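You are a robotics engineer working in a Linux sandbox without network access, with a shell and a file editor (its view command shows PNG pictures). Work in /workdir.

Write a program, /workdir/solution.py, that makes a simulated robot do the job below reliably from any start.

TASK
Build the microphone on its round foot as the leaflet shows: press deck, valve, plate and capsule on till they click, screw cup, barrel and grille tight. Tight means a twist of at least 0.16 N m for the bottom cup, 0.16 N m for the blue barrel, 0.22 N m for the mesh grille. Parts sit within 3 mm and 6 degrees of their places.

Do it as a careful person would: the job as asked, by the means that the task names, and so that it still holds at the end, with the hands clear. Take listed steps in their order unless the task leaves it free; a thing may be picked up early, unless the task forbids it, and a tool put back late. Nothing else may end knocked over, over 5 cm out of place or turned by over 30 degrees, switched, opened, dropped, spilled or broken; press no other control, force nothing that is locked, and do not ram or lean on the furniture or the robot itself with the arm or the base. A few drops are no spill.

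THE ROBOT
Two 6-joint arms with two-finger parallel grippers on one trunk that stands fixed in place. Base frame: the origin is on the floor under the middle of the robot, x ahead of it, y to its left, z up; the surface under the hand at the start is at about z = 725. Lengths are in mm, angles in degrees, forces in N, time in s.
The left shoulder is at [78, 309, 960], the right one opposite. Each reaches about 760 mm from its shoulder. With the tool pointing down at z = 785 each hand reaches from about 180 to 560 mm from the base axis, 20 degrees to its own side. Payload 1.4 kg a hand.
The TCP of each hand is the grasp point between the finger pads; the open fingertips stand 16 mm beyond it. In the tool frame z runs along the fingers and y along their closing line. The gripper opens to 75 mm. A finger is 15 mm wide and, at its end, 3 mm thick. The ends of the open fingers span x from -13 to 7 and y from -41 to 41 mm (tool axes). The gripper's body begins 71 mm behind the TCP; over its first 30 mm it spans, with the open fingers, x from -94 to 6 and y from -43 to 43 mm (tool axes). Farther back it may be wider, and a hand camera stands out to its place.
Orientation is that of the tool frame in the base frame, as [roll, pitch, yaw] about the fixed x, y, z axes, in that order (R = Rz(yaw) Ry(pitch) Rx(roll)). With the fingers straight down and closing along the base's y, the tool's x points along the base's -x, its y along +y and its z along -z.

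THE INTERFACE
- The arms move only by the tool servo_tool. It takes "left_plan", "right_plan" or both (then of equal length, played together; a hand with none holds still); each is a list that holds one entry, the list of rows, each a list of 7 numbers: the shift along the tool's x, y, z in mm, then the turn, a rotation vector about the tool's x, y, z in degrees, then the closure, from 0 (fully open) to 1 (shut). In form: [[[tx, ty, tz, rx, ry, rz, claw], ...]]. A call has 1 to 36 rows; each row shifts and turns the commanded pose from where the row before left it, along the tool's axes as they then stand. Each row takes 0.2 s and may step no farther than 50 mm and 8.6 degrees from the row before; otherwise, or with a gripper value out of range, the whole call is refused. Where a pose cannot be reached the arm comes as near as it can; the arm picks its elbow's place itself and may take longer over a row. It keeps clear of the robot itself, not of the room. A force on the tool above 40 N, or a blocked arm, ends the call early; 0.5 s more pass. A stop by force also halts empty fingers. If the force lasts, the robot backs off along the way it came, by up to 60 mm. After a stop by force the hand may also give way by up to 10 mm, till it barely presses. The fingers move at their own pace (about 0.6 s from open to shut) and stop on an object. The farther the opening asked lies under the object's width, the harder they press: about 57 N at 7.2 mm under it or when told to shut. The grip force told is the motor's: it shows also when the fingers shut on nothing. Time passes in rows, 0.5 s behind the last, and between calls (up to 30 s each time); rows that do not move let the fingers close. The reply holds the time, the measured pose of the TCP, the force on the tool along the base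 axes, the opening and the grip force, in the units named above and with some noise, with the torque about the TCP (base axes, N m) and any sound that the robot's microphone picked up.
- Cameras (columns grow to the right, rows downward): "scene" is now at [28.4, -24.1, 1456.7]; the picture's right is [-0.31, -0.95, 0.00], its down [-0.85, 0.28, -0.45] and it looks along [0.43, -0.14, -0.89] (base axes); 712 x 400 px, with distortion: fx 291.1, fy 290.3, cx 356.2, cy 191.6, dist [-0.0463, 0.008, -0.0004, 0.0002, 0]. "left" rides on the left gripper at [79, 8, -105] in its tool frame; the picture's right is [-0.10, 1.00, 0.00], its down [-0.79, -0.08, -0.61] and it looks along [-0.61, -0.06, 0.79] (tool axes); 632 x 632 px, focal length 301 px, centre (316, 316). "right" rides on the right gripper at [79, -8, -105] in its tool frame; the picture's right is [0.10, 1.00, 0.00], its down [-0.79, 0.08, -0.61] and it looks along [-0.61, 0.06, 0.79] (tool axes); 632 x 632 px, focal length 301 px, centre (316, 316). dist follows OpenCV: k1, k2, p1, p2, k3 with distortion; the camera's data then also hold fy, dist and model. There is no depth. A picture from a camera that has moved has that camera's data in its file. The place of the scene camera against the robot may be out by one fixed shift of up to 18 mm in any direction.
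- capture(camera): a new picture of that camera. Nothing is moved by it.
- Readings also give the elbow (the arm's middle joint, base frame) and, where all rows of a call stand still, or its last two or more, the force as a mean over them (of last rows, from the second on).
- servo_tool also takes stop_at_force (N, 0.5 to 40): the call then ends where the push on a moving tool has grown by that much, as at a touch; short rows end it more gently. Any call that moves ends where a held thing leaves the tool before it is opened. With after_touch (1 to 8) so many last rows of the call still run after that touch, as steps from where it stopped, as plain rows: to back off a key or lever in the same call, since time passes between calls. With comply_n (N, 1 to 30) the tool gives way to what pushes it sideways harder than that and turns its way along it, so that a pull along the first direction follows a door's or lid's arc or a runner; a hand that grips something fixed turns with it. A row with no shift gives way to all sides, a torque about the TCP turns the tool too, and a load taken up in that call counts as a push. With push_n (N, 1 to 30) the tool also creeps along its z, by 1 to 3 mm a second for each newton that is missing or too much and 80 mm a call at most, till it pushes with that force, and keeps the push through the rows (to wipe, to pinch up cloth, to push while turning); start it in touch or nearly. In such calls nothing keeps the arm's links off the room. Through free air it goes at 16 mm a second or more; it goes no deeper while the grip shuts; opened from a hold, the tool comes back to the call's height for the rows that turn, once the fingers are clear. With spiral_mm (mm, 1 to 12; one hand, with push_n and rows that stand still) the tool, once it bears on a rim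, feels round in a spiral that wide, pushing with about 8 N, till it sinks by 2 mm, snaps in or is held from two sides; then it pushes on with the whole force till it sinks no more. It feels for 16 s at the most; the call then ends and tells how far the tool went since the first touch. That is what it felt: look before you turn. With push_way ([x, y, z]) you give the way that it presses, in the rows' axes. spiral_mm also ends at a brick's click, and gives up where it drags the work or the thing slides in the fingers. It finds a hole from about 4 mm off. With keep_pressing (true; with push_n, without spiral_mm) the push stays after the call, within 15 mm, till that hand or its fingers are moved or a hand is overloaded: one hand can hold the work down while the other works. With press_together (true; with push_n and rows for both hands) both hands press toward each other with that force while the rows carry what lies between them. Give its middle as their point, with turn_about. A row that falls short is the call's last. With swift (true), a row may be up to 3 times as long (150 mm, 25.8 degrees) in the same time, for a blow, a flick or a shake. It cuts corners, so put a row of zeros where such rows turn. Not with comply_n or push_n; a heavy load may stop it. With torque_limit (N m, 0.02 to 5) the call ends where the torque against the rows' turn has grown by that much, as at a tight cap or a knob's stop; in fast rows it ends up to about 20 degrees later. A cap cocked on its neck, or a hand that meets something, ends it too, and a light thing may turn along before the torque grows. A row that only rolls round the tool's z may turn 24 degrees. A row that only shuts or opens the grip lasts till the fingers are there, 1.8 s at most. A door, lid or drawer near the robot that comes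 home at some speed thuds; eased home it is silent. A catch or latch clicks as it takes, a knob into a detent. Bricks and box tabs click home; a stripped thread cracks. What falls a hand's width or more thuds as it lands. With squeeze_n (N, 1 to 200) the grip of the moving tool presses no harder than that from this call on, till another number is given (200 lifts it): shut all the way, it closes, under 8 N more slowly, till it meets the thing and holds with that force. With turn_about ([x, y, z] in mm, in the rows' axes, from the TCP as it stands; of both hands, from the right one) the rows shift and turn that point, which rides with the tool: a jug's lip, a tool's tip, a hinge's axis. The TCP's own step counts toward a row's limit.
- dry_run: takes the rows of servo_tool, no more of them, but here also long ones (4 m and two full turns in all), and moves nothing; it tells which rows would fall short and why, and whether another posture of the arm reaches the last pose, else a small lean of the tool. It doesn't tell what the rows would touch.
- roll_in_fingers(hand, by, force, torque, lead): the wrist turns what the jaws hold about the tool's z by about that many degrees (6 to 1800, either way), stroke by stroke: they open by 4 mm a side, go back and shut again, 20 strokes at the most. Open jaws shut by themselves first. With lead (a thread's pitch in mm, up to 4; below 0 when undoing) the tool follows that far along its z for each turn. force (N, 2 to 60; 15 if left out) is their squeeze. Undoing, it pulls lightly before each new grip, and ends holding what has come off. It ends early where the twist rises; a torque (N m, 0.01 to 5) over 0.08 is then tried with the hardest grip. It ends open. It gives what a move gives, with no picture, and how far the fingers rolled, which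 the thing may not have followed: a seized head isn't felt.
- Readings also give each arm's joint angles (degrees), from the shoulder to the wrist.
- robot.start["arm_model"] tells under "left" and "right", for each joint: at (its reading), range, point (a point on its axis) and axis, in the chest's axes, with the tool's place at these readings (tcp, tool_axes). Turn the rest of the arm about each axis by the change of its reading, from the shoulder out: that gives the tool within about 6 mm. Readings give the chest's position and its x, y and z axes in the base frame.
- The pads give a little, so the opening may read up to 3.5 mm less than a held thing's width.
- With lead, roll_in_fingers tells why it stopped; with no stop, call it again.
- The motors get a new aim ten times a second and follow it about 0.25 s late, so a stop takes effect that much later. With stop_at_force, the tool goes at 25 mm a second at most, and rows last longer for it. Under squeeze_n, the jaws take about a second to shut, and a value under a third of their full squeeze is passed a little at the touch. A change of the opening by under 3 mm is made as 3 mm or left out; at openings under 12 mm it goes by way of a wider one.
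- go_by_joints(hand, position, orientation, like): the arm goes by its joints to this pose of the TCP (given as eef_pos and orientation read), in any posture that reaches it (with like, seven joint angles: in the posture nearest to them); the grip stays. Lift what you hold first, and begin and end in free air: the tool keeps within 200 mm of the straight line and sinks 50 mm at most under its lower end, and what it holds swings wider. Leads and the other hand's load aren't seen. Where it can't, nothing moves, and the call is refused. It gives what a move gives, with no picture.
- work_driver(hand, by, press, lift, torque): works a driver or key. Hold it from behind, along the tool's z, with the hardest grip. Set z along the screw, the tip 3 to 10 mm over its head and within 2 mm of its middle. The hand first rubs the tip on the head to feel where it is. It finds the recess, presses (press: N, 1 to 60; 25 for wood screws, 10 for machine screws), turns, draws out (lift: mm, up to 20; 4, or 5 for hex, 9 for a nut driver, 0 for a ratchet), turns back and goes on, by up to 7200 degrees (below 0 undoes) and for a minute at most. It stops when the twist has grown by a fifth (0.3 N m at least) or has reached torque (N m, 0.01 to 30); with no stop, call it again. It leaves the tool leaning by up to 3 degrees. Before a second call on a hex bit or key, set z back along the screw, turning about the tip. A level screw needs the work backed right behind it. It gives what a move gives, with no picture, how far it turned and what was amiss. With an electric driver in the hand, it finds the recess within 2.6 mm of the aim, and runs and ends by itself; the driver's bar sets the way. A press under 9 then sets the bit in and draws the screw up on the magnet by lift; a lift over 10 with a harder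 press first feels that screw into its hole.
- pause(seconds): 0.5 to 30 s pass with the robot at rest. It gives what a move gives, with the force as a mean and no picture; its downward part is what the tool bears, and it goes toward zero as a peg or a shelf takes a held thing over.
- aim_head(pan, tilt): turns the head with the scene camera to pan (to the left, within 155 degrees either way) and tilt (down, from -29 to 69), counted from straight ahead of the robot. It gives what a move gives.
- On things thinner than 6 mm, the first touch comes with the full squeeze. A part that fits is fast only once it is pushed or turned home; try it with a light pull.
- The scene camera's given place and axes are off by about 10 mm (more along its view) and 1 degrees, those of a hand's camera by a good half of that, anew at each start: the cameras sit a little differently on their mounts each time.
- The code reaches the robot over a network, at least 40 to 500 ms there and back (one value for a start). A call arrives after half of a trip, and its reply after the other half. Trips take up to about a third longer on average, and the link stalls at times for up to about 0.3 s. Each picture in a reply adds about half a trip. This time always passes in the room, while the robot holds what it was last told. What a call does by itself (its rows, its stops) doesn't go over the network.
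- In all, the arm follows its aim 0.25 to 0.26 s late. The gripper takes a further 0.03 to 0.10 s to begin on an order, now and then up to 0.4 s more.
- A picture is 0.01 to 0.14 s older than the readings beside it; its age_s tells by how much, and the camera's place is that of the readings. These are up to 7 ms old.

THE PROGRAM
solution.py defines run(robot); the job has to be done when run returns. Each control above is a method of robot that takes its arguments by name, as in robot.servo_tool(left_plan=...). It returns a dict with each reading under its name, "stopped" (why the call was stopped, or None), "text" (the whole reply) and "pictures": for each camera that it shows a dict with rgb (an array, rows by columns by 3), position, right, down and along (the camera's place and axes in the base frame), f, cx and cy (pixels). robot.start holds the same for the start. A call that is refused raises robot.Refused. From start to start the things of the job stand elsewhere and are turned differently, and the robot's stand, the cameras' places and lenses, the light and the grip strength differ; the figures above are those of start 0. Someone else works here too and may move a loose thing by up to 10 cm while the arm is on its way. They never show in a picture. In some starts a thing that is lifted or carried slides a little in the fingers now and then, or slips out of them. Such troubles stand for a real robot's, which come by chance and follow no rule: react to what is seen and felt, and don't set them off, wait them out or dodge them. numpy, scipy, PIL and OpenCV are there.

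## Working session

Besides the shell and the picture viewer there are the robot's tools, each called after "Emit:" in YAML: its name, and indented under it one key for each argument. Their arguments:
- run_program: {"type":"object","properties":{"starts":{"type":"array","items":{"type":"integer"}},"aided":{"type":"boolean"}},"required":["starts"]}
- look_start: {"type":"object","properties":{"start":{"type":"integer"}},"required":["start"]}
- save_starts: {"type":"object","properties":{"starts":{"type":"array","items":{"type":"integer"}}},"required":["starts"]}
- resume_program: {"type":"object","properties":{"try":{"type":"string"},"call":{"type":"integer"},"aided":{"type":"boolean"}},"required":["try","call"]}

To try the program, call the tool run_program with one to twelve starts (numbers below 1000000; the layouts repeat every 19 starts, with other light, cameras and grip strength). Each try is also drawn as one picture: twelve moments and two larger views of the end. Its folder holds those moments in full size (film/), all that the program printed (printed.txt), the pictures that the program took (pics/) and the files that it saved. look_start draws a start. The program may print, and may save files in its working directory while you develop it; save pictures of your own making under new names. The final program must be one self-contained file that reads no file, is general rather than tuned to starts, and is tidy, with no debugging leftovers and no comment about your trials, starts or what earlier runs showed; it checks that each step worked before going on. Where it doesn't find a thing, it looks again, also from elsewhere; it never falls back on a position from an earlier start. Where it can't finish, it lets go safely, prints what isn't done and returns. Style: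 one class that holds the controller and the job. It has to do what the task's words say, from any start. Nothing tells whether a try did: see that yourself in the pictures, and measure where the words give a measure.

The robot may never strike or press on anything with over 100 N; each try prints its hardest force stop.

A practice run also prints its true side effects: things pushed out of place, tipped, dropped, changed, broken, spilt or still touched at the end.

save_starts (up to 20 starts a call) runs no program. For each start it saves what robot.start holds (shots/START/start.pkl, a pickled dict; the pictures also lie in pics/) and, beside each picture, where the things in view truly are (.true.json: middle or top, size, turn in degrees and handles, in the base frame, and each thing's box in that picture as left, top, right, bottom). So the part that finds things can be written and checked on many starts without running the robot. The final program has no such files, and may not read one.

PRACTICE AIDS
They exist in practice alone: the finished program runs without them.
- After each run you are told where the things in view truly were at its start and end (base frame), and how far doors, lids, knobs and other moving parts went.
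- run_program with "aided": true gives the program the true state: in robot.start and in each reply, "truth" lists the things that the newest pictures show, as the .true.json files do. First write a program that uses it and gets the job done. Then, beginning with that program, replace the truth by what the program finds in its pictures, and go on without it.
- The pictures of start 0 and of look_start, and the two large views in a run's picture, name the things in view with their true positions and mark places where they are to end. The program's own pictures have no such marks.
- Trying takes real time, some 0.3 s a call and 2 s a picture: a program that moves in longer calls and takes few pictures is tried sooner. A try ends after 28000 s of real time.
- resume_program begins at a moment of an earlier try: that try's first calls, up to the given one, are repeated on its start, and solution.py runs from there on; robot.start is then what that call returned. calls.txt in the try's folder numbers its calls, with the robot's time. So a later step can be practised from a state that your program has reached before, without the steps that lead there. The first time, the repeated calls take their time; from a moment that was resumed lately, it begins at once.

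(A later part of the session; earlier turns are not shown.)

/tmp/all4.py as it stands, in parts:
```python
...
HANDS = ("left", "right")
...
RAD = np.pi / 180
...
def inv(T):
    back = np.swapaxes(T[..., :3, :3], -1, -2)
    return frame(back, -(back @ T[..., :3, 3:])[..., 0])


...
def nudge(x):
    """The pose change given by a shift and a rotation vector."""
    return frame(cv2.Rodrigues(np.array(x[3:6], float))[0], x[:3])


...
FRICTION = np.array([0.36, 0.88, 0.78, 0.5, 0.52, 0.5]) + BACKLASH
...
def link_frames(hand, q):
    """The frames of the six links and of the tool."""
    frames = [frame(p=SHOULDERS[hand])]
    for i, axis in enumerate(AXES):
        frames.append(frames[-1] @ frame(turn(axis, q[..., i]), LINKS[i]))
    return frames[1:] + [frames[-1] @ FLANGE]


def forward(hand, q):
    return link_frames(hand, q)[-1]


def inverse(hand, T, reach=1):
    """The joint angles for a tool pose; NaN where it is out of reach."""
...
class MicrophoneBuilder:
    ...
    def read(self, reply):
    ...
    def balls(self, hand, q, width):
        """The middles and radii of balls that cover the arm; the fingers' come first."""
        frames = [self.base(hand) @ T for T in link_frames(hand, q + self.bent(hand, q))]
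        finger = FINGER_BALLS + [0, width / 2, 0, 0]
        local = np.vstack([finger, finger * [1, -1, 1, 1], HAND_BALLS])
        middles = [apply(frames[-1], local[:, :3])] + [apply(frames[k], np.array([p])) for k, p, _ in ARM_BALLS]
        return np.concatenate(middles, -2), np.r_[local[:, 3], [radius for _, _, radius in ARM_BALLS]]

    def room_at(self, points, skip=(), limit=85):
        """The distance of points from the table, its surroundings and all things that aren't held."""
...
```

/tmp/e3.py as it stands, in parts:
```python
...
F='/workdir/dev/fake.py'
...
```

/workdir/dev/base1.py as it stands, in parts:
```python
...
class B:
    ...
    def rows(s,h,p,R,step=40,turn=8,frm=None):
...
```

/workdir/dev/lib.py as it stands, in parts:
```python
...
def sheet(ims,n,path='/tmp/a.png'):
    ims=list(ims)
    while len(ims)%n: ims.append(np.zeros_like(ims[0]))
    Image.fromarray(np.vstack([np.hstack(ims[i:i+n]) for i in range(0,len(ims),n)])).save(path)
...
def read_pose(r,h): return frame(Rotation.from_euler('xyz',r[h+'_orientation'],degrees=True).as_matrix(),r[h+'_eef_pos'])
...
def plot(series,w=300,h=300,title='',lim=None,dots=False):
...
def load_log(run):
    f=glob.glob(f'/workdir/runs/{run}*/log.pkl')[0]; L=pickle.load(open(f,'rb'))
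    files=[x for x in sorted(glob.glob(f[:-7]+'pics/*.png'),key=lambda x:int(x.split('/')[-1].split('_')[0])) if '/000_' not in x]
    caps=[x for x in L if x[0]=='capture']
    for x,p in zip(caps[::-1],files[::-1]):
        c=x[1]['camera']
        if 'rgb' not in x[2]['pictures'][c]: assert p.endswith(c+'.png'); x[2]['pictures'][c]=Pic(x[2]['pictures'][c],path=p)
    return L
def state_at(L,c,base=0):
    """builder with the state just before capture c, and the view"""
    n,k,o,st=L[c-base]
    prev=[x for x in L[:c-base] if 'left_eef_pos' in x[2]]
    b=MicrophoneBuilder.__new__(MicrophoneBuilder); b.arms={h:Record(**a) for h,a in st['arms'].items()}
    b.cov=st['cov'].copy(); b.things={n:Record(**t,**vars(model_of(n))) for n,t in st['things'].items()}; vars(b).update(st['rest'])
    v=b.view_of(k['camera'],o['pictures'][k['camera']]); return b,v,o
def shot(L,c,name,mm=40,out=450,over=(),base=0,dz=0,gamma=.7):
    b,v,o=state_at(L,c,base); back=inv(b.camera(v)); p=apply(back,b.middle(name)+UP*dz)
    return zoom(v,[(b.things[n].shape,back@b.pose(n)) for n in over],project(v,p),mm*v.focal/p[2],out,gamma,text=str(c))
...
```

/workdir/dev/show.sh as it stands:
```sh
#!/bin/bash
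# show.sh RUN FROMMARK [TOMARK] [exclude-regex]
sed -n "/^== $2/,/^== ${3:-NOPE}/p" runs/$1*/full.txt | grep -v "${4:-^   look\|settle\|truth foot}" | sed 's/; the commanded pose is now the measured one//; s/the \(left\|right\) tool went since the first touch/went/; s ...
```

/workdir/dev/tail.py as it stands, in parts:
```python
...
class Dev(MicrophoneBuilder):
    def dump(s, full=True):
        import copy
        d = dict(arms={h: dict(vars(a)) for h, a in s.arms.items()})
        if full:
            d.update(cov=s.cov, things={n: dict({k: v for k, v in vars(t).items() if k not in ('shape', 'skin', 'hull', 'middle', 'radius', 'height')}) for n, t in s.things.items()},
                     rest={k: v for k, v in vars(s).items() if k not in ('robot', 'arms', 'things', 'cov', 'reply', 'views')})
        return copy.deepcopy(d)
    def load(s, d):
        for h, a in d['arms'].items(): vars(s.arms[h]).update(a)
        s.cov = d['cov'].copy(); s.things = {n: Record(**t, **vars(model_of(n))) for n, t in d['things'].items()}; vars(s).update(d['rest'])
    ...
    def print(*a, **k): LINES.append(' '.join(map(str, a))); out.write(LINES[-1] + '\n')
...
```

```bash
cd /workdir; cat > /tmp/v1.py <<'E'
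exec(open('/workdir/dev/lib.py').read())
L=load_log('021_start68')
ims=[]
for c in (304,305,317,318,340,341):
    ims.append(shot(L,c,'valve',mm=38,out=450,dz=-10))
sheet(ims,3)
E
OMP_NUM_THREADS=1 python /tmp/v1.py
```

```text
(no output)
```

View /tmp/a.png

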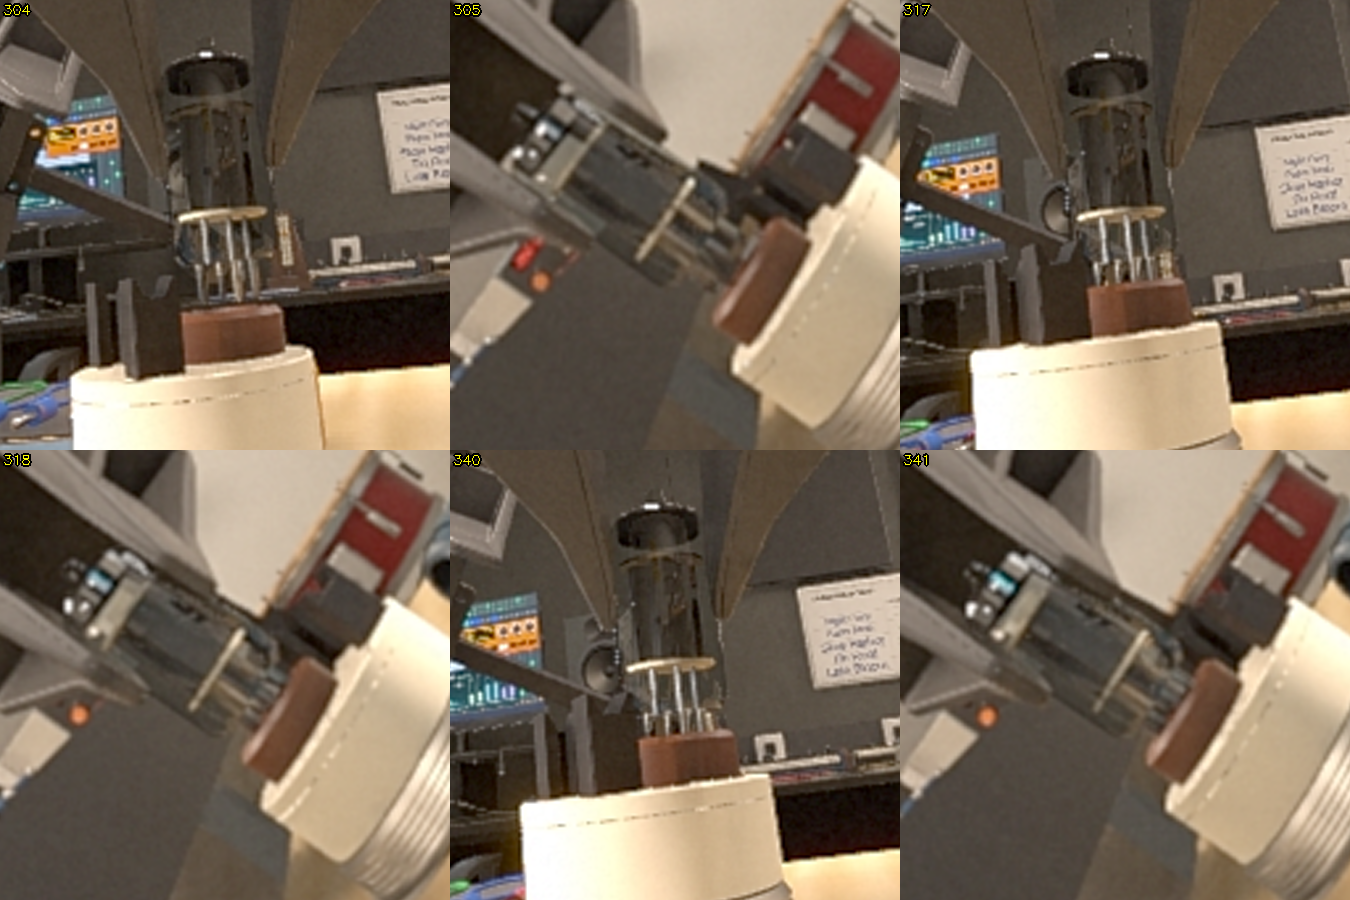

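```bash
cd /workdir; for s in 70 68 71 73; do echo "--- $s"; W=135 dev/show.sh 021_start$s foot NOPE '^   look\|settle\|truth foot\|twist\|stroke\|grip [lr] ([1-9]\|torque passed\|watch\|^Trouble\|^== \|against the turn' | awk '/plan barrel/{p=1}/plan plate/{exit}p{print}' | uniq | head -38; done
```

```text
--- 70
 plan barrel 8.9s left rank 0 slant 98 steep 8 open 69 cost 14 -> LIE 280,314
 grip l (0, 200) 46.2 50.6 t 849.0
 plan barrel 1.5s left rank 0 slant 52 steep 37 open 69 cost 19 -> up 280,240
 grip l (0, 200) 45.9 51.1 t 894.5
 plan barrel 1.4s left rank 0 slant 0 steep 0 open 69 cost 10 fit
 grip l (0, 200) 45.9 51.3 t 931.8
 truth barrel [277.0, 240.0, 828.0] yaw 101.0 tilt 1 [773.0, 882.0] {} | est [277.64 238.4 827.75] tilt 0.6
 rel dipped barrel [ 5.65 2.65 22.4 ] tilt [-1.58 -0.82] t 969.4 F [-1.1 0.3 0. ] [-0.02, 0.03, 0.04] w 46.2
 rel dipped barrel [ 2.73 0.56 30.35] tilt [-1.23 -0.41] t 981.8 F [ 0.1 1.1 -0.4] [0.01, 0.02, 0.04] w 46.2
 rel pre-wiggle barrel [13.56 4.76 10.19] tilt [-3.01 -1.12] t 985.0 F [-0.1 -1.2 5.3] [-0.08, -0.02, 0.03] w 46.2
 rel wiggled barrel [13.84 4.85 9.83] tilt [-3.06 -1.14] t 989.3 F [-2.2 2.9 3.1] [-0.09, -0.09, 0.07] w 46.2
 rel dipped barrel [ 3.05 1.51 29.42] tilt [-1.16 -0.81] t 1006.4 F [-1.9 0.4 0.3] [0.01, -0.01, 0.08] w 46.2
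 rel pre-wiggle barrel [15.33 2.39 10.13] tilt [-3.06 -0.61] t 1009.7 F [-0.1 0.3 6.1] [-0.1, 0.01, 0.04] w 46.2
 rel wiggled barrel [15.39 2.46 9.82] tilt [-3.11 -0.65] t 1014.1 F [-2.3 3.8 4.4] [-0.04, -0.02, 0.02] w 46.2
 rel dipped barrel [ 3. -0.31 31.01] tilt [-0.9 -0.25] t 1028.3 F [0.1 0.4 1.3] [-0.04, 0.03, 0.03] w 46.2
 rel pre-wiggle barrel [14.5 5.73 10.6 ] tilt [-3.14 -1.34] t 1031.5 F [-0.2 0.3 4.2] [-0.03, 0.03, 0.05] w 46.2
 rel wiggled barrel [14.65 5.79 10.41] tilt [-3.16 -1.35] t 1035.8 F [-0.6 0.4 4.2] [-0.02, -0.04, 0.04] w 46.2
 rel dipped barrel [ 3.15 1.87 30.69] tilt [-1.11 -1.04] t 1055.7 F [-1.5 0.3 -0.7] [-0.04, 0.04, 0.07] w 46.2
 rel pre-wiggle barrel [14.8 1.26 10.67] tilt [-3.31 -0.68] t 1058.8 F [0. 1.5 6.2] [0.0, -0.01, 0.06] w 46.2
 rel wiggled barrel [14.59 1.16 10.36] tilt [-3.24 -0.65] t 1063.2 F [ 1.3 -1.5 6.3] [-0.03, -0.04, 0.05] w 46.2
 rel dipped barrel [ 4.84 1. 28.2 ] tilt [-1.57 -0.79] t 1077.6 F [-0.7 0.8 0. ] [0.01, 0.03, 0.02] w 45.9
 rel dipped barrel [ 2.33 1.75 30.49] tilt [-1.32 -0.75] t 1098.2 F [0.6 0. 1. ] [0.01, 0.02, 0.04] w 45.9
TROUBLE 726 RuntimeError("the barrel doesn't go in") enter:1604 < enter:2013 < mount:1731 < persist:1879
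 plan barrel 1.3s left rank 0 slant 0 steep 0 open 69 cost 10 fit
 grip l (0, 200) 45.9 50.2 t 1143.6
 truth barrel [273.0, 241.0, 829.0] yaw 100.0 tilt 0 [775.0, 883.0] {} | est [273.03 238.79 828.9 ] tilt 0.6
 SLIDE barrel [-0.98 -0.05 7.51] [-0. -0.03 -0. ]
 rel dipped barrel [ 5. 2.95 26.19] tilt [-1.23 -1.31] t 1172.6 F [-1.9 0. 1.2] [-0.02, 0.03, 0.04] w 45.9
 rel dipped barrel [ 2.51 2.41 29.87] tilt [-1.4 -0.92] t 1189.2 F [-0.5 0. -0.6] [0.0, 0.02, 0.04] w 45.9
 rel pre-wiggle barrel [12.47 5.27 10.37] tilt [-2.86 -1.51] t 1192.3 F [-0.7 -0.4 4.4] [0.0, -0.01, 0.04] w 45.9
 rel wiggled barrel [12.76 5.02 10.05] tilt [-2.9 -1.54] t 1196.6 F [ 0.9 -1.8 6.3] [0.0, -0.06, 0.02] w 45.9
 rel dipped barrel [ 2.29 2.15 29.82] tilt [-1.17 -0.83] t 1214.9 F [-0.2 1.1 0.3] [-0.01, 0.05, 0.05] w 45.9
 rel entered barrel [ 2.17 2.03 23.7 ] tilt [-0.92 -0.56] t 1216.7 F [ 3.6 -4.1 -1.4] [0.04, 0.03, 0.04] w 45.9
 rel dipped barrel [ 2.74 1.28 14.84] tilt [-0.84 -1.04] t 1233.6 F [-0.6 1. 1.3] [-0.01, 0.02, 0.0] w 45.9
 rel pre-wiggle barrel [4.7 1.78 9.43] tilt [-1.03 -0.89] t 1236.9 F [ 1. -0.6 8.2] [-0.07, -0.07, 0.04] w 45.9
 rel wiggled barrel [4.88 1.87 8.84] tilt [-0.99 -0.87] t 1241.2 F [-0.9 0.9 9.4] [-0.11, -0.14, 0.03] w 45.9
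 rel dipped barrel [ 2.94 2.53 14.85] tilt [-1.55 -0.91] t 1260.8 F [-1. 0.3 -1.4] [-0.04, 0.03, 0.03] w 45.9
 rel pre-wiggle barrel [4.22 4. 9.38] tilt [-0.87 -0.98] t 1264.1 F [ 0.8 -1. 9.6] [-0.05, -0.11, 0.02] w 45.9
--- 68
 plan barrel 0.7s left rank 0 slant -68 steep 22 open 69 cost 18 -> up 260,340
 grip l (0, 200) 45.6 56.2 t 1598.2
 ! 775 servo_tool 1600.3 {'row7': 'the held thing left the tool'}
TROUBLE 775 RuntimeError('the barrel has slipped out of the fingers') lose:1432 < send:1145 < follow:1180 < line:1209
 found barr34
 plan barrel 0.7s left rank 0 slant -60 steep 30 open 69 cost 20 -> up 260,340
 grip l (0, 200) 45.9 55.9 t 1639.6
 plan barrel 0.5s left rank 0 slant 0 steep 0 open 69 cost 10 fit
 grip l (0, 200) 45.9 56.1 t 1681.1
 truth barrel [259.0, 342.0, 833.0] yaw -61.0 tilt 0 [779.0, 887.0] {} | est [259.87 338.92 833.55] tilt 0.3
 rel dipped barrel [ 1.46 -1.16 34.65] tilt [-0.74 0.86] t 1717.2 F [-0.4 0.4 -0.5] [0.02, 0.0, -0.05] w 45.9
 rel entered barrel [ 1.49 -1.2 29.62] tilt [-0.54 0.52] t 1719.2 F [ 2.6 -4.8 -0.7] [0.04, 0.0, 0.01] w 45.9
 rel dipped barrel [-0.68 -0.21 23.23] tilt [-0.18 0.01] t 1740.8 F [-0.5 0.2 -0.1] [-0.02, 0.04, 0.01] w 45.9
 rel entered barrel [ 0.37 -1.48 16.99] tilt [-0.4 0.31] t 1743.0 F [-0.3 0.6 1.4] [0.03, 0.02, -0.03] w 45.9
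 rel pre-wiggle barrel [ 0.17 -0.07 3.37] tilt [-0.23 0.15] t 1749.0 F [ 1.9 -2.8 7.6] [0.45, 0.26, 0.01] w 45.9
 rel wiggled barrel [ 0.17 -0.18 3.11] tilt [-0.27 0.21] t 1753.6 F [ 1.2 -1.6 8. ] [0.4, 0.15, -0.01] w 45.9
CRASH f:1929 < send:1139 < lean_on:1482 < lean_on:2015 < screw:1652 < mount:1740 < persist:1879 < job:2085 < run:2066 TimeoutError()
> last mark ['barrel_in'] 1753.6 MB 542 cpu 260
--- 71
 plan barrel 2.9s left rank 0 slant -60 steep 30 open 69 cost 18 -> up 260,320
 grip l (0, 200) 46.4 50.8 t 1423.7
 ! 980 servo_tool 1426.0 {'row5': 'the held thing left the tool'}
TROUBLE 980 RuntimeError('the barrel has slipped out of the fingers') lose:1432 < send:1145 < follow:1180 < line:1209
 found barr37
 plan barrel 2.7s left rank 0 slant -60 steep 29 open 69 cost 19 -> up 260,320
 grip l (0, 200) 46.4 50.6 t 1456.9
 plan barrel 0.9s left rank 0 slant 0 steep 0 open 69 cost 10 fit
 grip l (0, 200) 46.0 51.2 t 1493.2
 truth barrel [257.0, 321.0, 832.0] yaw -28.0 tilt 0 [778.0, 886.0] {} | est [256.67 316.89 832.15] tilt 0.4
 rel dipped barrel [ 0.49 -1.46 35.53] tilt [-0.48 0.78] t 1519.7 F [-1.1 1.2 -1. ] [0.01, 0.02, -0.02] w 45.6
 rel entered barrel [ 1.68 -1.91 29.47] tilt [-0.41 0.47] t 1521.5 F [ 4.3 -4.9 -1. ] [0.06, 0.02, -0.03] w 45.6
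 rel dipped barrel [ 0.85 -1.44 22.17] tilt [-0.55 0.65] t 1531.3 F [-2.4 2.5 -1.3] [-0.05, -0.01, 0.0] w 45.6
 rel entered barrel [ 1.19 -1.16 16.93] tilt [-0.33 0.36] t 1533.1 F [ 2.7 -3.5 -0.9] [0.01, 0.04, -0.01] w 45.6
 rel pre-wiggle barrel [ 0.02 -0.75 3.39] tilt [-0.23 0.34] t 1537.7 F [-0.3 -0.1 7.5] [-0.53, -0.27, 0.07] w 45.6
 rel wiggled barrel [ 0.16 -0.92 3.14] tilt [-0.27 0.38] t 1541.9 F [-0.7 0.9 6.7] [-0.29, -0.26, 0.06] w 45.6
 grip l (0,) 46.4 50.8 t 1558.6
 grip l (0,) 46.0 50.6 t 1573.8
 grip l (0,) 46.0 50.9 t 1588.8
 grip l (0,) 46.4 50.6 t 1604.3
 grip l (0,) 46.0 50.4 t 1620.1
 grip l (0,) 46.0 50.9 t 1635.5
 grip l (0,) 46.4 50.7 t 1650.7
 ! 1094 servo_tool 1654.2 {'row9': 'the torque grew by the amount asked'}
 truth barrel [272.0, -30.0, 837.0] yaw -63.0 tilt 0 [783.0, 891.0] {} | est [268.58 -34.95 836.51] tilt 0.5
 grip l (0,) 46.4 51.0 t 1661.7
 rel lean 14 barrel [ 0.65 -0.44 -1.88] tilt [-0.12 0.24] t 1663.2 F [ 0.4 0. 16.4] [0.06, 0.04, -0.05] w 46.4
 rel left barrel [ 1.05 0.27 -0.12] tilt [-0.45 0.09] t 1676.1
 truth barrel [272.0, -29.0, 837.0] yaw -64.0 tilt 0 [783.0, 891.0] {} | est [270.63 -34.07 837.26] tilt 0.3
--- 73
 plan barrel 2.6s left rank 0 slant -68 steep 23 open 69 cost 16 -> up 260,320
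 grip l (0, 200) 46.5 58.1 t 878.0
 ! 592 servo_tool 897.1 {'the left forearm leant on something, up to 10 N': ''}
 ! 593 servo_tool 898.7 {'the left forearm leant on something, up to 10 N': ''}
 plan barrel 1.0s left rank 0 slant 0 steep 0 open 69 cost 10 fit
 grip l (0, 200) 46.0 58.3 t 920.8
TROUBLE 606 RuntimeError("the barrel doesn't lie right in the fingers") take:1464 < fetch:1845 < mount:1726 < persist:1879
 ! 612 servo_tool 933.5 {'row9': 'the force on the tool passed its limit at 45 N (the readings are from after the stop)'}
 plan barrel 0.9s left rank 0 slant 0 steep 0 open 69 cost 10 fit
 grip l (0, 200) 45.9 58.3 t 955.7
 truth barrel [257.0, 316.0, 832.0] yaw -86.0 tilt 0 [778.0, 886.0] {} | est [258.25 318.27 831.9 ] tilt 0.3
 SLIDE barrel [-0.34 -0.15 7.55] [-0.06 -1.36 -0. ]
 SLIDE barrel [-0.09 -0.31 -4.13] [-0.55 0.44 -0.01]
 rel dipped barrel [ 0.93 -0.37 35.65] tilt [-0.6 0.2] t 989.0 F [-1.3 0.7 0.1] [0.03, 0.04, -0.01] w 45.5
 rel entered barrel [ 1.12 -1.74 30.85] tilt [-0.34 0.37] t 991.0 F [ 2.6 -4. -0.7] [0.05, 0.02, 0.03] w 45.5
 rel dipped barrel [ 0.91 -0.53 22.83] tilt [-0.4 0.08] t 1006.7 F [-0.1 1.2 0.1] [0.01, 0.03, 0.01] w 45.5
 rel entered barrel [ 1.48 -1.83 14.78] tilt [-0.58 0.18] t 1008.7 F [1. 0.4 0.2] [-0.02, 0.04, -0.05] w 45.5
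 rel pre-wiggle barrel [ 3.11 -2.84 8.59] tilt [-0.63 0.29] t 1013.7 F [-1. 0.8 7.2] [-0.12, -0.01, -0.02] w 45.5
 rel wiggled barrel [ 3.1 -2.85 8.59] tilt [-0.62 0.29] t 1018.0 F [1.1 0. 6.9] [-0.11, -0.04, 0.03] w 45.5
 grip l (0,) 45.6 58.0 t 1039.3
TROUBLE 679 RuntimeError('the barrel has slipped out of the fingers') lose:1432 < send:1145 < grip:1257 < grip:2042
 found barr22! E25
 found barr21! E25
 found barr21! E25 barr22 E13
 plan barrel 3.4s left rank 0 slant -52 steep 37 open 69 cost 34 -> up 260,300
 SLIDE barrel [1.18 9.54 4.63] [ 5. -1.59 1.37]
 reconsider barrel True was 0.70 rival [0.23 0.79] shift [ -7.69 -24.1 -1.92] turn 176
 plan barrel 0.9s right rank 0 slant -68 steep 36 open 69 cost 38 -> up 260,-280
 grip r (0, 200) 46.5 58.1 t 1167.7
 plan barrel 1.2s right rank 0 slant 0 steep 0 open 69 cost 10 fit
 grip r (0, 200) 46.3 57.7 t 1210.8
 truth barrel [268.0, -277.0, 832.0] yaw -117.0 tilt 0 [778.0, 887.0] {} | est [ 263.87 -279.74 832.63] tilt 0.5
 rel dipped barrel [ 3.36 0.11 33.8 ] tilt [-1.71 0.5 ] t 1236.7 F [-2.9 -2.7 -2.6] [0.01, -0.02, -0.03] w 46.3
 rel entered barrel [ 1.55 1.5 30.43] tilt [-1.02 0.09] t 1238.4 F [ 2.8 3.6 -1.1] [-0.05, 0.04, 0.01] w 46.3
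 rel dipped barrel [ 2.04 0.95 21.26] tilt [-1.31 0.38] t 1252.8 F [-1.8 -2.5 -1.4] [0.01, -0.03, -0.02] w 46.2
 rel entered barrel [ 0.62 1.25 16.55] tilt [0.21 0.2 ] t 1254.7 F [ 2.9 4. -1.1] [-0.05, 0.07, 0.03] w 46.2
 rel pre-wiggle barrel [3.39 1.18 8.37] tilt [-0.38 0.25] t 1259.8 F [-0.4 -0.8 5.7] [0.1, -0.04, 0.0] w 46.2
 rel wiggled barrel [3.46 1.18 8.2 ] tilt [-0.4 0.26] t 1264.1 F [-0.6 0.1 7.8] [0.17, -0.02, -0.01] w 46.2
```

```bash
cd /workdir; cat > /tmp/d1.py <<'E'
exec(open('/workdir/dev/lib.py').read())
import re
for s in (58,59,64,67,68,70,71,72,73,74):
    L=pickle.load(open(f'/workdir/runs/021_start{s}/log.pkl','rb'))
    out=[]
    for i in range(1,len(L)-1):
        n,k,o,st=L[i]
        if n!='servo_tool': continue
        h='left' if 'left_plan' in k else 'right'
        a=st['arms'][h]
        if a['held'] and np.array_equal(a['way'],np.eye(6)[1]) and len(k[h+'_plan'][0])==6:
            m0=a['motors']; m1=inverse(h,read_pose(o,h),reach=np.inf)
            prev=L[i-1][3]['arms'][h]['aim'] if L[i-1][3] else m0
            q=a['q']; lead=FRICTION[1]+0.013*max(q[1],0)-.28
            step=a['aim'][1]-m0[1]-lead
            out.append(f"{a['held'][:4]}{h[0]} {step:.2f}>{(m1-m0)[1]:.2f}({prev[1]-m0[1]-lead:+.1f})"+(f"e{(m1-m0)[2]:+.1f}" if abs((m1-m0)[2])>.08 else ''))
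    print(s,' '.join(out[:34]))
E
OMP_NUM_THREADS=1 python /tmp/d1.py
```

```text
58 cupl 0.73>0.86(-3.2)e+0.1 tranl 0.20>0.71(-0.8)e+0.2 deckl 0.48>0.85(-0.6)e-0.1 valvl 0.94>1.26(-1.2)e+0.1 cardl 0.47>0.12(-0.7) cardl 1.22>0.80(-3.1)e+0.1 cardl 0.54>1.13(-3.2)e+0.1 barrl 0.35>0.17(-0.5)e-0.1 barrl 0.89>1.62(-2.9)e+0.1 barrl 0.51>1.46(-3.4) barrl 0.29>1.02(-3.3)e+0.1 barrl 0.45>1.51(-2.8) barrl 1.56>0.36(-1.6)e-0.2 barrl 1.60>2.18(-1.9)e+0.1 platr 0.62>0.33(-0.2)e+0.1 capsr 0.93>0.78(-0.2)
59 cupl 0.27>0.45(-0.6)e+0.1 barrl 0.41>0.73(-0.4) barrl 0.87>0.91(-2.8)e-0.2 platl 0.72>0.55(-0.3) ringr 0.89>0.59(-0.3) grilr 0.70>0.71(-0.4)e+0.1 grilr 1.24>1.30(-2.1)e-0.2 grilr 1.31>1.57(-2.3)
64 cupl 0.51>0.28(-0.4)e+0.4 tranl 0.30>0.21(-0.4)e+0.7 deckl 0.73>0.61(-0.1)e+0.2 cardl 0.23>-0.03(+0.0)e+0.9 cardl 0.12>0.03(-0.2)e+0.6 cardl 0.74>0.19(-0.0)e+0.7 barrl 0.30>-0.00(+0.0) barrl 0.25>0.01(-0.2)e+0.9 barrl 0.30>0.17(-0.3)e+0.7 platl 0.98>0.95(-2.6)e+0.3 capsr 0.76>0.66(-0.2)e-0.1
67 cupl 0.44>0.65(-0.6) tranl 1.02>0.95(-0.1) deckl 1.15>0.87(+0.1) valvl 1.89>1.85(-0.3)
68 cupl 0.62>0.63(-2.8) tranl 0.69>0.56(-0.2) deckl 0.75>0.52(-0.3)e+0.2 valvl 1.88>1.85(-0.5) valvl 1.20>1.22(-0.6) valvl 1.41>1.06(-0.2) valvl 1.34>1.11(-0.2) valvl 1.81>1.27(+0.1) valvl 1.08>0.87(+0.0)e+0.1 valvl 2.29>2.03(+0.3)e+0.1 valvr 0.35>0.14(-0.4) valvr 0.92>0.54(-0.4) cardl 0.90>0.82(-0.4) cardl 1.20>1.40(-2.7) cardl 1.12>1.00(-2.9) cardl 1.10>1.16(-2.8)e+0.1 cardl 1.24>1.39(-2.9)e+0.1 cardl 1.23>1.17(-3.1)e+0.2 cardl 1.23>1.17(-2.6)e+0.1 barrl 0.53>0.77(-0.6)e+0.2 barrl 0.72>0.76(-2.7)
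70 cupl 0.32>0.40(-0.6)e+0.1 barrl 0.10>1.16(-1.0)e+0.5 barrl 0.22>1.14(-3.4)e+0.2 barrl 0.10>1.01(-3.5)e+0.5 barrl 0.17>0.90(-3.1)e+0.5 barrl 0.17>1.13(-3.3)e+0.2 barrl 0.10>1.39(-3.3)e+0.1 barrl 0.24>1.36(-3.4) barrl 0.10>0.97(-1.1)e+0.4 barrl 0.17>1.29(-3.5)e+0.2 barrl 0.13>1.19(-3.4)e+0.2 barrl 0.10>1.19(-3.5)e+0.2 barrl 0.25>1.52(-3.6)e+0.2 barrl 0.14>1.18(-3.5)e+0.2 barrl 0.10>1.28(-3.4) barrl 0.34>1.08(-3.4)e+0.3 barrl 0.33>1.34(-3.4)e+0.2 barrl 0.10>1.26(-3.5)e+0.3 barrl 0.10>1.00(-0.8)e+0.3 barrl 0.19>1.00(-3.3)e+0.8 barrl 0.10>0.95(-3.3)e+1.0 barrl 0.10>0.81(-3.2)e+0.9 barrl 0.24>1.39(-3.3)e+0.1 barrl 0.10>1.76(-3.4) barrl 0.10>1.35(-3.4)e+0.2
71 cupl 0.61>0.66(-0.6) tranl 1.48>2.14(-3.3)e-0.2 deckl 0.96>1.50(-0.8) valvl 0.18>0.58(-1.1)e-0.9 valvl 1.56>1.85(-3.1)e-0.2 valvl 1.22>1.71(-0.9)e-0.8 valvl 1.10>1.54(-3.2)e-0.6 valvl 1.41>1.72(-3.2)e-0.7 valvl 1.44>2.11(-3.1)e-1.2 valvl 1.51>2.04(-3.3)e-1.0 valvl 0.71>1.01(-1.1)e-0.6 valvl 0.72>1.16(-2.9)e-0.9 valvl 1.65>2.01(-3.1)e-0.9 valvl 1.41>1.53(-3.1)e-0.8 cardl 0.95>1.27(-1.0)e-0.3 barrl 0.56>0.87(-0.5)e-0.1 barrl 0.90>1.13(-2.7) platr 1.38>1.72(-2.9)
72 cupl 0.73>0.89(-3.3)e-0.2 tranl 1.07>0.69(+0.3)e+0.9 deckl 0.78>0.10(+0.2)e+0.9 deckl 0.52>-0.01(+0.1)e+0.9 valvl 0.80>0.60(-0.6)e-0.1 cardl 0.26>0.02(+0.7)e+0.5 cardl 0.69>-0.13(+0.7)e+1.0 cardl 0.55>-0.14(+0.5)e+0.8 cardl 0.65>-0.05(+0.7)e+1.4 barrl 0.11>0.14(+0.3)e+0.2 barrl 0.61>0.25(-0.1)e+0.9
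73 cupl 0.64>0.54(-0.5)e+0.1 barrl 0.44>0.59(-0.6)e+0.1 barrl 0.75>0.85(-2.8) barrr 0.98>1.56(-0.6) barrr 0.91>1.29(-3.1)e+0.1
74 cupl 0.48>0.29(-0.5) tranl 0.50>0.65(-0.4) deckl 1.34>0.95(-2.7) cardl 0.87>0.73(-0.3)e+0.2 barrl 0.65>0.76(-0.2) barrl 0.72>0.87(-2.8)e+0.2
```

```bash
cd /workdir; cat > /tmp/d2.py <<'E'
exec(open('/workdir/dev/lib.py').read())
L=load_log('021_start73')
for i in range(586,614):
    n,k,o,st=L[i]
    if 'left_eef_pos' in o: print(i,n,o['time'],o['left_eef_pos'],o['left_orientation'],inverse('left',read_pose(o,'left'),reach=np.inf).round(0),o['left_force'],o['left_gripper_width'],o['left_elbow'])
    else: print(i,n)
E
OMP_NUM_THREADS=1 python /tmp/d2.py; W=200 dev/show.sh 021_start73 cup_done barrel_held NONE | tail -32
```

```text
586 servo_tool 884.9 [337.6, 281.4, 796.1] [179.3, 21.4, 158.1] [-3.  9. 52.  9. -6. 18.] [0.1, 1.6, -4.3] 46.5 [120.8, 296.9, 1221.0]
587 servo_tool 889.7 [260.7, 318.8, 829.3] [-179.5, -67.3, 88.6] [-37.  50.  34.  62.  48.  28.] [1.1, 1.2, 0.3] 46.5 [235.0, 166.0, 1130.8]
588 capture
589 servo_tool 892.4 [263.2, 316.7, 802.8] [-179.5, -68.4, 88.0] [-38.  56.  30.  59.  49.  27.] [-0.8, 1.8, 4.4] 46.5 [250.0, 153.0, 1105.9]
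590 servo_tool 893.8 [265.2, 314.2, 805.5] [176.3, -67.3, 92.4] [-38.  55.  30.  59.  48.  26.] [0.2, 0.1, -2.6] 46.5 [247.0, 155.0, 1111.0]
591 servo_tool 895.1 [263.9, 313.7, 805.8] [176.6, -66.9, 92.8] [-38.  55.  30.  59.  47.  26.] [1.0, -0.9, -4.4] 46.5 [246.1, 156.2, 1112.0]
592 servo_tool 897.1 [264.9, 316.9, 802.3] [-177.6, -69.7, 85.3] [-38.  58.  30.  60.  50.  27.] [-0.4, 1.2, 6.1] 46.5 [252.1, 150.0, 1101.0]
593 servo_tool 898.7 [265.3, 316.6, 803.1] [-177.7, -69.7, 85.3] [-38.  58.  30.  60.  50.  27.] [-0.3, -0.1, 0.5] 62.5 [252.0, 151.0, 1101.1]
594 servo_tool 900.8 [266.2, 319.8, 842.9] [-177.6, -69.6, 85.4] [-37.  49.  33.  65.  50.  27.] [-0.4, -1.2, -2.2] 62.5 [234.1, 168.1, 1134.0]
595 capture
596 servo_tool 909.3 [259.8, 325.4, 850.2] [178.0, 1.2, -119.0] [ 14.  -0.  46.  45.   2. -47.] [3.2, -1.2, 0.0] 68.5 [78.0, 305.0, 1224.1]
597 capture
598 servo_tool 912.5 [260.4, 325.2, 814.1] [177.8, 1.0, -118.5] [ 14.   6.  50.  35.   2. -47.] [-0.1, -0.2, 1.8] 68.5 [103.9, 311.0, 1222.9]
599 capture
600 servo_tool 915.8 [259.6, 322.2, 800.2] [177.7, 0.9, -118.9] [ 14.   8.  51.  32.   2. -47.] [-0.5, 1.2, 1.9] 68.5 [116.1, 314.0, 1220.9]
601 servo_tool 917.6 [259.6, 323.5, 794.3] [177.9, 1.1, -118.3] [ 14.   9.  52.  30.   2. -48.] [-0.5, -0.5, 1.6] 68.5 [118.9, 315.0, 1221.1]
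602 servo_tool 918.9 [259.5, 323.1, 799.0] [178.2, 1.3, -118.3] [ 14.   8.  52.  31.   2. -48.] [1.9, 0.2, -2.2] 68.5 [114.0, 313.0, 1222.1]
603 servo_tool 920.8 [259.2, 322.9, 799.1] [178.3, 1.4, -118.3] [ 14.   8.  52.  31.   2. -48.] [2.7, -0.2, -0.4] 46.0 [112.9, 312.9, 1222.0]
604 servo_tool 923.0 [260.8, 323.8, 850.9] [178.4, 1.5, -118.0] [ 14.  -1.  46.  45.   2. -48.] [-0.5, -0.8, -3.3] 39.5 [75.0, 304.0, 1224.0]
605 capture
606 capture
607 servo_tool 925.6 [261.5, 324.3, 850.8] [178.5, 1.7, -118.2] [ 14.  -1.  46.  45.   2. -48.] [-0.8, -0.2, -0.5] 39.5 [75.0, 304.0, 1224.0]
608 servo_tool 927.4 [260.8, 323.7, 833.4] [177.8, 1.1, -118.3] [ 14.   2.  48.  41.   2. -48.] [-0.4, 1.2, 4.0] 39.5 [90.0, 307.1, 1224.0]
609 capture
610 capture
611 servo_tool 931.2 [255.2, 320.9, 827.6] [177.1, -0.7, -119.2] [ 14.   4.  48.  41.   1. -47.] [-2.4, 3.7, 32.8] 39.5 [97.0, 308.8, 1223.0]
612 servo_tool 933.5 [258.9, 321.9, 831.0] [177.6, -0.4, -119.2] [ 14.   4.  48.  41.   1. -47.] [-0.4, 0.5, 7.9] 39.5 [95.0, 309.0, 1224.1]
613 servo_tool 935.1 [258.5, 321.6, 831.2] [177.6, -0.5, -119.2] [ 14.   3.  48.  41.   1. -46.] [-0.4, 0.9, 2.1] 62.5 [95.0, 309.0, 1224.1]
 look 588 l left 0.84/12/0.0 barre 0.45/1/0.3
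 settle l 2 calls miss 4.25 -> 3.63 [-2.52 1.86 2.61] t 895.1
 ! 592 servo_tool 897.1 {'the left forearm leant on something, up to 10 N': ''}
 ! 593 servo_tool 898.7 {'the left forearm leant on something, up to 10 N': ''}
 grip l (63,) 62.5 0.1 t 898.7
 look 595 l left 0.88/1/0.0 barre 0.51/2/0.8
 plan barrel 1.0s left rank 0 slant 0 steep 0 open 69 cost 10 fit
 look 597 l left 0.94/1/0.0 card 0.43/6/0.0! barre 0.54/4/1.4
 look 599 l left 0.93/1/0.0 barre 0.52/1/0.3
 settle l 0 calls miss 1.69 -> 1.69 [ 0.23 -0.7 2.17] t 915.8
 settle l 1 calls miss 3.00 -> 0.69 [ 0.43 -0.54 -0.13] t 918.9
 grip l (0, 200) 46.0 58.3 t 920.8
 look 605 l left 0.88/6/0.0 card 0.50/1/0.9 barre 0.24/3/0.0!
 look 606 l left 0.88/6/0.0 card 0.47/1/0.3 barre 0.23/1/0.0!
Trouble: the barrel doesn't lie right in the fingers.
TROUBLE 606 RuntimeError("the barrel doesn't lie right in the fingers") take:1464 < fetch:1845 < mount:1726 < persist:1879
== trouble606 call 606 t 923.0
 look 609 l left 0.88/5/0.0 barre 0.23/0/0.0!
 look 610 l left 0.88/5/0.0 barre 0.29/11/0.0!
 settle l 0 calls miss 16.05 -> 16.05 [ 5.16 2.06 -21.51] t 931.2
 ! 612 servo_tool 933.5 {'row9': 'the force on the tool passed its limit at 45 N (the readings are from after the stop)'}
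 grip l (63,) 62.5 0.1 t 935.1
 look 615 l left 0.93/1/0.0 card 0.64/2/0.8 barre 0.57/4/2.3
 plan barrel 0.9s left rank 0 slant 0 steep 0 open 69 cost 10 fit
 look 618 l left 0.93/0/0.0 barre 0.55/1/1.2
 look 620 l left 0.93/1/0.0 barre 0.52/0/0.6
 settle l 0 calls miss 1.42 -> 1.42 [ 1.37 -0.16 -0.45] t 949.3
 settle l 2 calls miss 1.71 -> 1.05 [0.25 0.15 1.45] t 954.0
 grip l (0, 200) 45.9 58.3 t 955.7
 look 627 l left 0.86/7/0.0 barre 0.48/2/1.1
 truth barrel [257.0, 316.0, 832.0] yaw -86.0 tilt 0 [778.0, 886.0] {} | est [258.25 318.27 831.9 ] tilt 0.3
== barrel_held call 627 t 957.9
```

```bash
cd /workdir; cat > /tmp/d3.py <<'E'
exec(open('/workdir/dev/lib.py').read())
L=load_log('021_start73')
T={}
for n,k,o,st in L[:600]:
    for t in o.get('truth',[]): T[t['name']]=t
for n,t in T.items(): print(n,t['centre'],t['size'],t['tilt'])
b,v,o=state_at(L,588)
q=inverse('left',read_pose(L[592][2],'left'))
m,r=b.balls('left',q,46)
print(np.c_[m,r,b.room_at(m)-r][-11:])
print(L[592][2]['text'][:900])
print([F[:3,3] for F in link_frames('left',q)])
E
OMP_NUM_THREADS=1 python /tmp/d3.py; ls runs/021_start73 runs/021_start73/film; grep -h "leant" runs/0*/full.txt | cut -c1-120 | tail
```

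```text
round microphone foot [275.0, -27.0, 749.0] [124.0, 124.0, 49.0] 0
copper transformer [633.0, 133.0, 748.0] [28.0, 28.0, 22.0] 0
green circuit card [459.0, 198.0, 767.0] [24.0, 8.0, 60.0] 2
red trim ring [570.0, -232.0, 741.0] [50.0, 50.0, 9.0] 0
yellow windscreen [390.0, -237.0, 758.0] [60.0, 60.0, 54.0] 13
bottom cup [275.0, -27.0, 779.0] [47.0, 47.0, 28.0] 0
valve deck [570.0, 208.0, 752.0] [39.0, 39.0, 30.0] 0
slim glass valve [575.0, 80.0, 746.0] [18.0, 18.0, 42.0] 90
blue barrel [261.0, 320.0, 779.0] [47.0, 47.0, 108.0] 0
capsule plate [389.0, -84.0, 736.0] [39.0, 39.0, 23.0] 0
gold capsule [428.0, -8.0, 745.0] [30.0, 18.0, 40.0] 98
mesh grille [363.0, -354.0, 748.0] [47.0, 47.0, 66.0] 90
runs/021_start73:
calls.txt
film
film.png
full.txt
log.pkl
marks.pkl
pics
printed.txt
solution.py

runs/021_start73/film:
00_0s.png
01_76s.png
02_121s.png
03_197s.png
04_303s.png
05_415s.png
06_631s.png
07_828s.png
08_1025s.png
09_1264s.png
10_1476s.png
11_1752s.png
   ! 354 servo_tool 701.9 {'the left forearm leant on something, up to 5 N': ''}
   ! 592 servo_tool 897.1 {'the left forearm leant on something, up to 10 N': ''}
   ! 593 servo_tool 898.7 {'the left forearm leant on something, up to 10 N': ''}Traceback (most recent call last):
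  File "/tmp/d3.py", line 6, in <module>
    for n,t in T.items(): print(n,t['centre'],t['size'],t['tilt'])
                                              ~^^^^^^^^
KeyError: 'size'
```

```bash
cd /workdir; sed -i "s/t\['centre'\],t\['size'\],t\['tilt'\]/t.get('centre'),t.get('size'),t.get('tilt')/" /tmp/d3.py; OMP_NUM_THREADS=1 python /tmp/d3.py | tail -n +13; grep -l "leant" runs/0*/full.txt
```

```text
teal t-shirt [553.0, 465.0, 760.0] None None
microphone parts board [570.0, -30.0, 737.0] [680.0, 300.0, 24.0] 0
red synth plug [487.0, -426.0, 744.0] [14.0, 14.0, 70.0] 90
microphone leaflet [843.0, -26.0, 858.0] [420.0, 193.0, 265.0] 0
blue synth plug [524.0, -426.0, 744.0] [14.0, 14.0, 70.0] 90
red synth lead [469.0, -550.0, 740.0] None None
green synth plug [598.0, -426.0, 744.0] [14.0, 14.0, 70.0] 90
[[ 260.58  192.37  802.16   35.     35.58]
 [ 259.87  149.33  818.38   42.     27.87]
 [ 263.14  245.88  918.76   21.     52.14]
 [ 262.23  218.    892.94    9.     63.23]
 [ 261.34  191.63  865.48    9.     62.34]
 [ 160.32  222.11 1029.39   36.     28.65]
 [ 249.17  151.35 1100.48   55.     28.5 ]
 [ 296.4   116.2  1023.28   42.     41.5 ]
 [ 304.25  111.78  943.64   46.     37.5 ]
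 [ 308.41  110.35  858.75   50.     33.5 ]
 [ 288.76  127.55  770.33   50.     -4.67]]
time: 897.1
left_eef_pos: [264.9, 316.9, 802.3]
left_orientation: [-177.6, -69.7, 85.3]
left_force: [-0.4, 1.2, 6.1]
left_mean force: [-1.1, 1.86, 6.0]
left_torque: [0.06, 0.05, 0.08]
left_gripper_width: 46.5
left_gripper_force: 57.4
left_joint angles: [38.0, 57.8, 0.0, 119.9, 60.0, 139.5, -26.6]
left_elbow: [252.1, 150.0, 1101.0]
right_eef_pos: [297.1, -378.5, 962.2]
right_orientation: [-179.2, 4.9, 162.5]
right_force: [1.0, 0.6, 0.2]
right_mean force: [2.12, 0.13, 0.44]
right_torque: [0.0, -0.03, -0.04]
right_gripper_width: 58.9
right_gripper_force: 0.1
right_joint angles: [-17.8, 0.4, 0.0, 107.6, 67.1, 90.8, -0.3]
right_elbow: [81.0, -307.1, 1223.8]
left joints allow a turn about the tool's z of: [40.0, -70.0]
the left forearm leant on something, up to 10 N
chest position: [0.1, 0.0, 960.0]
chest axes: [[1.0, 0.0, 0.0001], [0.0, 1.0, 0.0], [-0.0001, 0.0, 1.0]]
head pan, tilt: [-6.2, 6
[array([ 60., 300., 960.]), array([ 75.77, 287.7 , 960.  ]), array([ 252.02,  150.32, 1100.56]), array([307.16, 107.35, 858.2 ]), array([257.82, 145.81, 818.68]), array([257.82, 145.81, 818.68]), array([264.9, 316.9, 802.3])]
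runs/020_start50/full.txt
runs/021_start73/full.txt
```

View /workdir/runs/021_start73/film/07_828s.png

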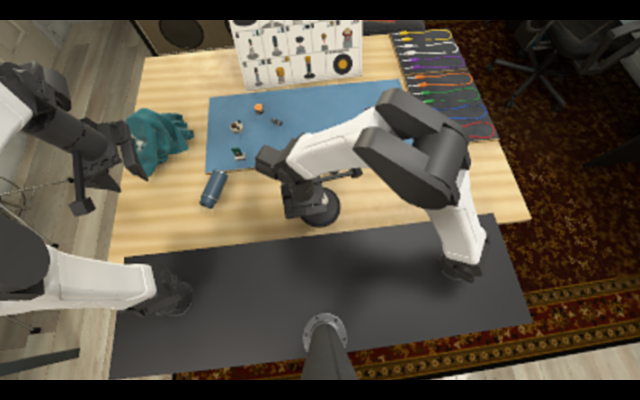

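```bash
cd /workdir; cat > /tmp/f1.py <<'E'
exec(open('/workdir/dev/lib.py').read())
D={}
for s in (58,59,64,67,68,70,71,72,73,74):
    L=pickle.load(open(f'/workdir/runs/021_start{s}/log.pkl','rb'))
    last={h:None for h in HANDS}
    for i in range(1,len(L)-1):
        n,k,o,st=L[i]
        if n!='servo_tool': continue
        h='left' if 'left_plan' in k else 'right'
        a=st['arms'][h]; rows=np.array(k[h+'_plan'][0])
        m0=a['motors']; m1=inverse(h,read_pose(o,h),reach=np.inf)
        # the aims of the last moving rows
        T=forward(h,a['aim']); aims=[a['aim']]
        for r in rows[::-1]:
            T=T@inv(nudge(np.r_[r[:3],r[3:6]*RAD])); aims.append(inverse(h,T,reach=np.inf))
        aims=np.array(aims[::-1])
        still=len(rows)-1-np.flatnonzero(np.r_[1,np.abs(rows[:,:6]).sum(1)])[-1]+1
        D.setdefault((s,h),[]).append(dict(i=i,t=o['time'],m0=m0,m1=m1,aims=aims,way=a['way'],held=a['held'],load=a['load'],ok=a['in_step'] and not o['stopped'] and len(rows)<36 and 'out of reach' not in o['text'],still=still,F=o[h+'_force']))
pickle.dump(D,open('/tmp/moves.pkl','wb'))
ims=[]
for key in [(70,'left'),(72,'left'),(71,'left'),(64,'left')]:
    for j in (0,1,2,3):
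        S={1:[],-1:[]}
        for d in D[key]:
            mv=d['m1'][j]-d['m0'][j]
            if d['ok'] and not d['load'] and abs(mv)>.3 and np.sign(mv)==d['way'][j] and d['still']>=2: S[np.sign(mv)].append((d['m1'][j],d['aims'][-1][j]-d['m1'][j]))
        P=np.vstack([S[1],S[-1]])
        ims.append(plot([np.array(S[1]),np.array(S[-1])],380,270,f'{key} J{j+1}',dots=True,lim=((P[:,0].min(),-2.5),(P[:,0].max(),2.5))))
sheet(ims,4)
E
OMP_NUM_THREADS=1 python /tmp/f1.py
```

```text
(no output)
```

View /tmp/a.png

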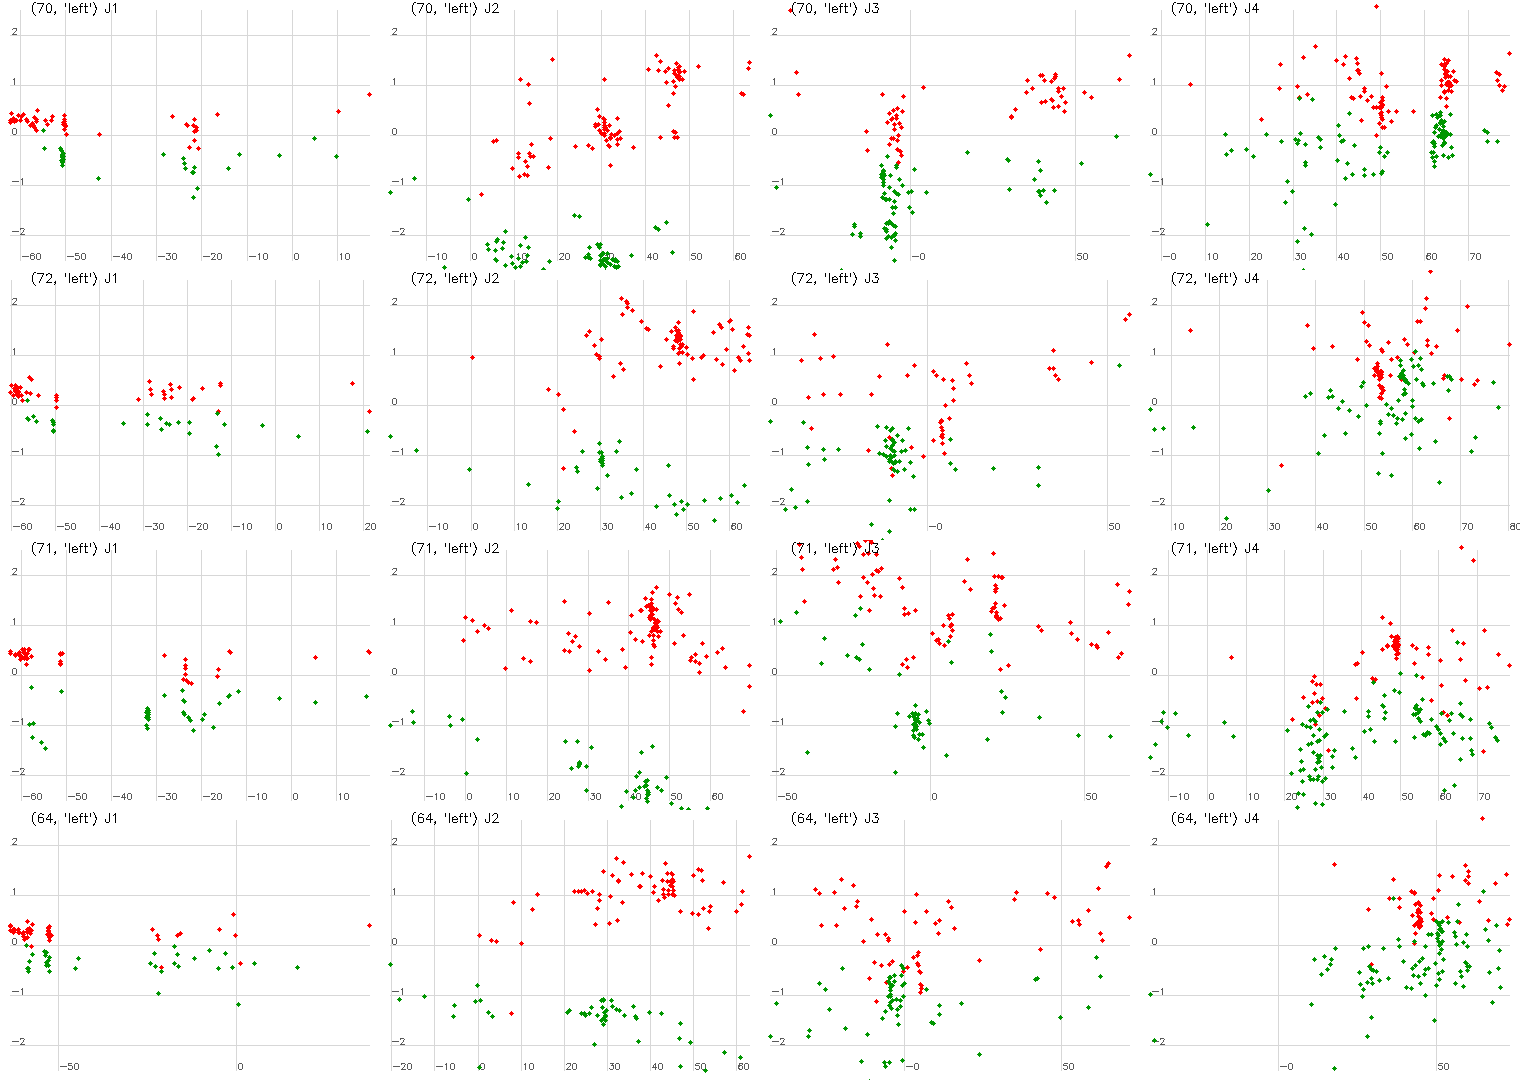

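```bash
cd /workdir; cat > /tmp/f2.py <<'E'
exec(open('/workdir/dev/lib.py').read())
D=pickle.load(open('/tmp/moves.pkl','rb'))
ims=[]
for key in [(70,'left'),(72,'left'),(71,'left'),(64,'left')]:
    L=pickle.load(open(f'/workdir/runs/021_start{key[0]}/log.pkl','rb'))
    G=[(o['time'],-2.4) for n,k,o,st in L if n=='go_by_joints' and k['hand']==key[1]]
    for j in (1,2,3):
        S={1:[],-1:[]}
        for d in D[key]:
            mv=d['m1'][j]-d['m0'][j]; w=np.sign(mv)
            if d['ok'] and not d['load'] and abs(mv)>.3 and w==d['way'][j] and d['still']>=2:
                lead=FRICTION[j]*w+(j==1)*(0.013*max(d['m1'][1],0)*w-.28)
                S[w].append((d['t'],d['aims'][-1][j]-d['m1'][j]-lead))
        ims.append(plot([np.array(S[1]),np.array(S[-1]),np.array(G)],520,270,f'{key} J{j+1}',dots=True,lim=((0,-2.5),(1760,2.5))))
sheet(ims,3)
E
OMP_NUM_THREADS=1 python /tmp/f2.py
```

```text
(no output)
```

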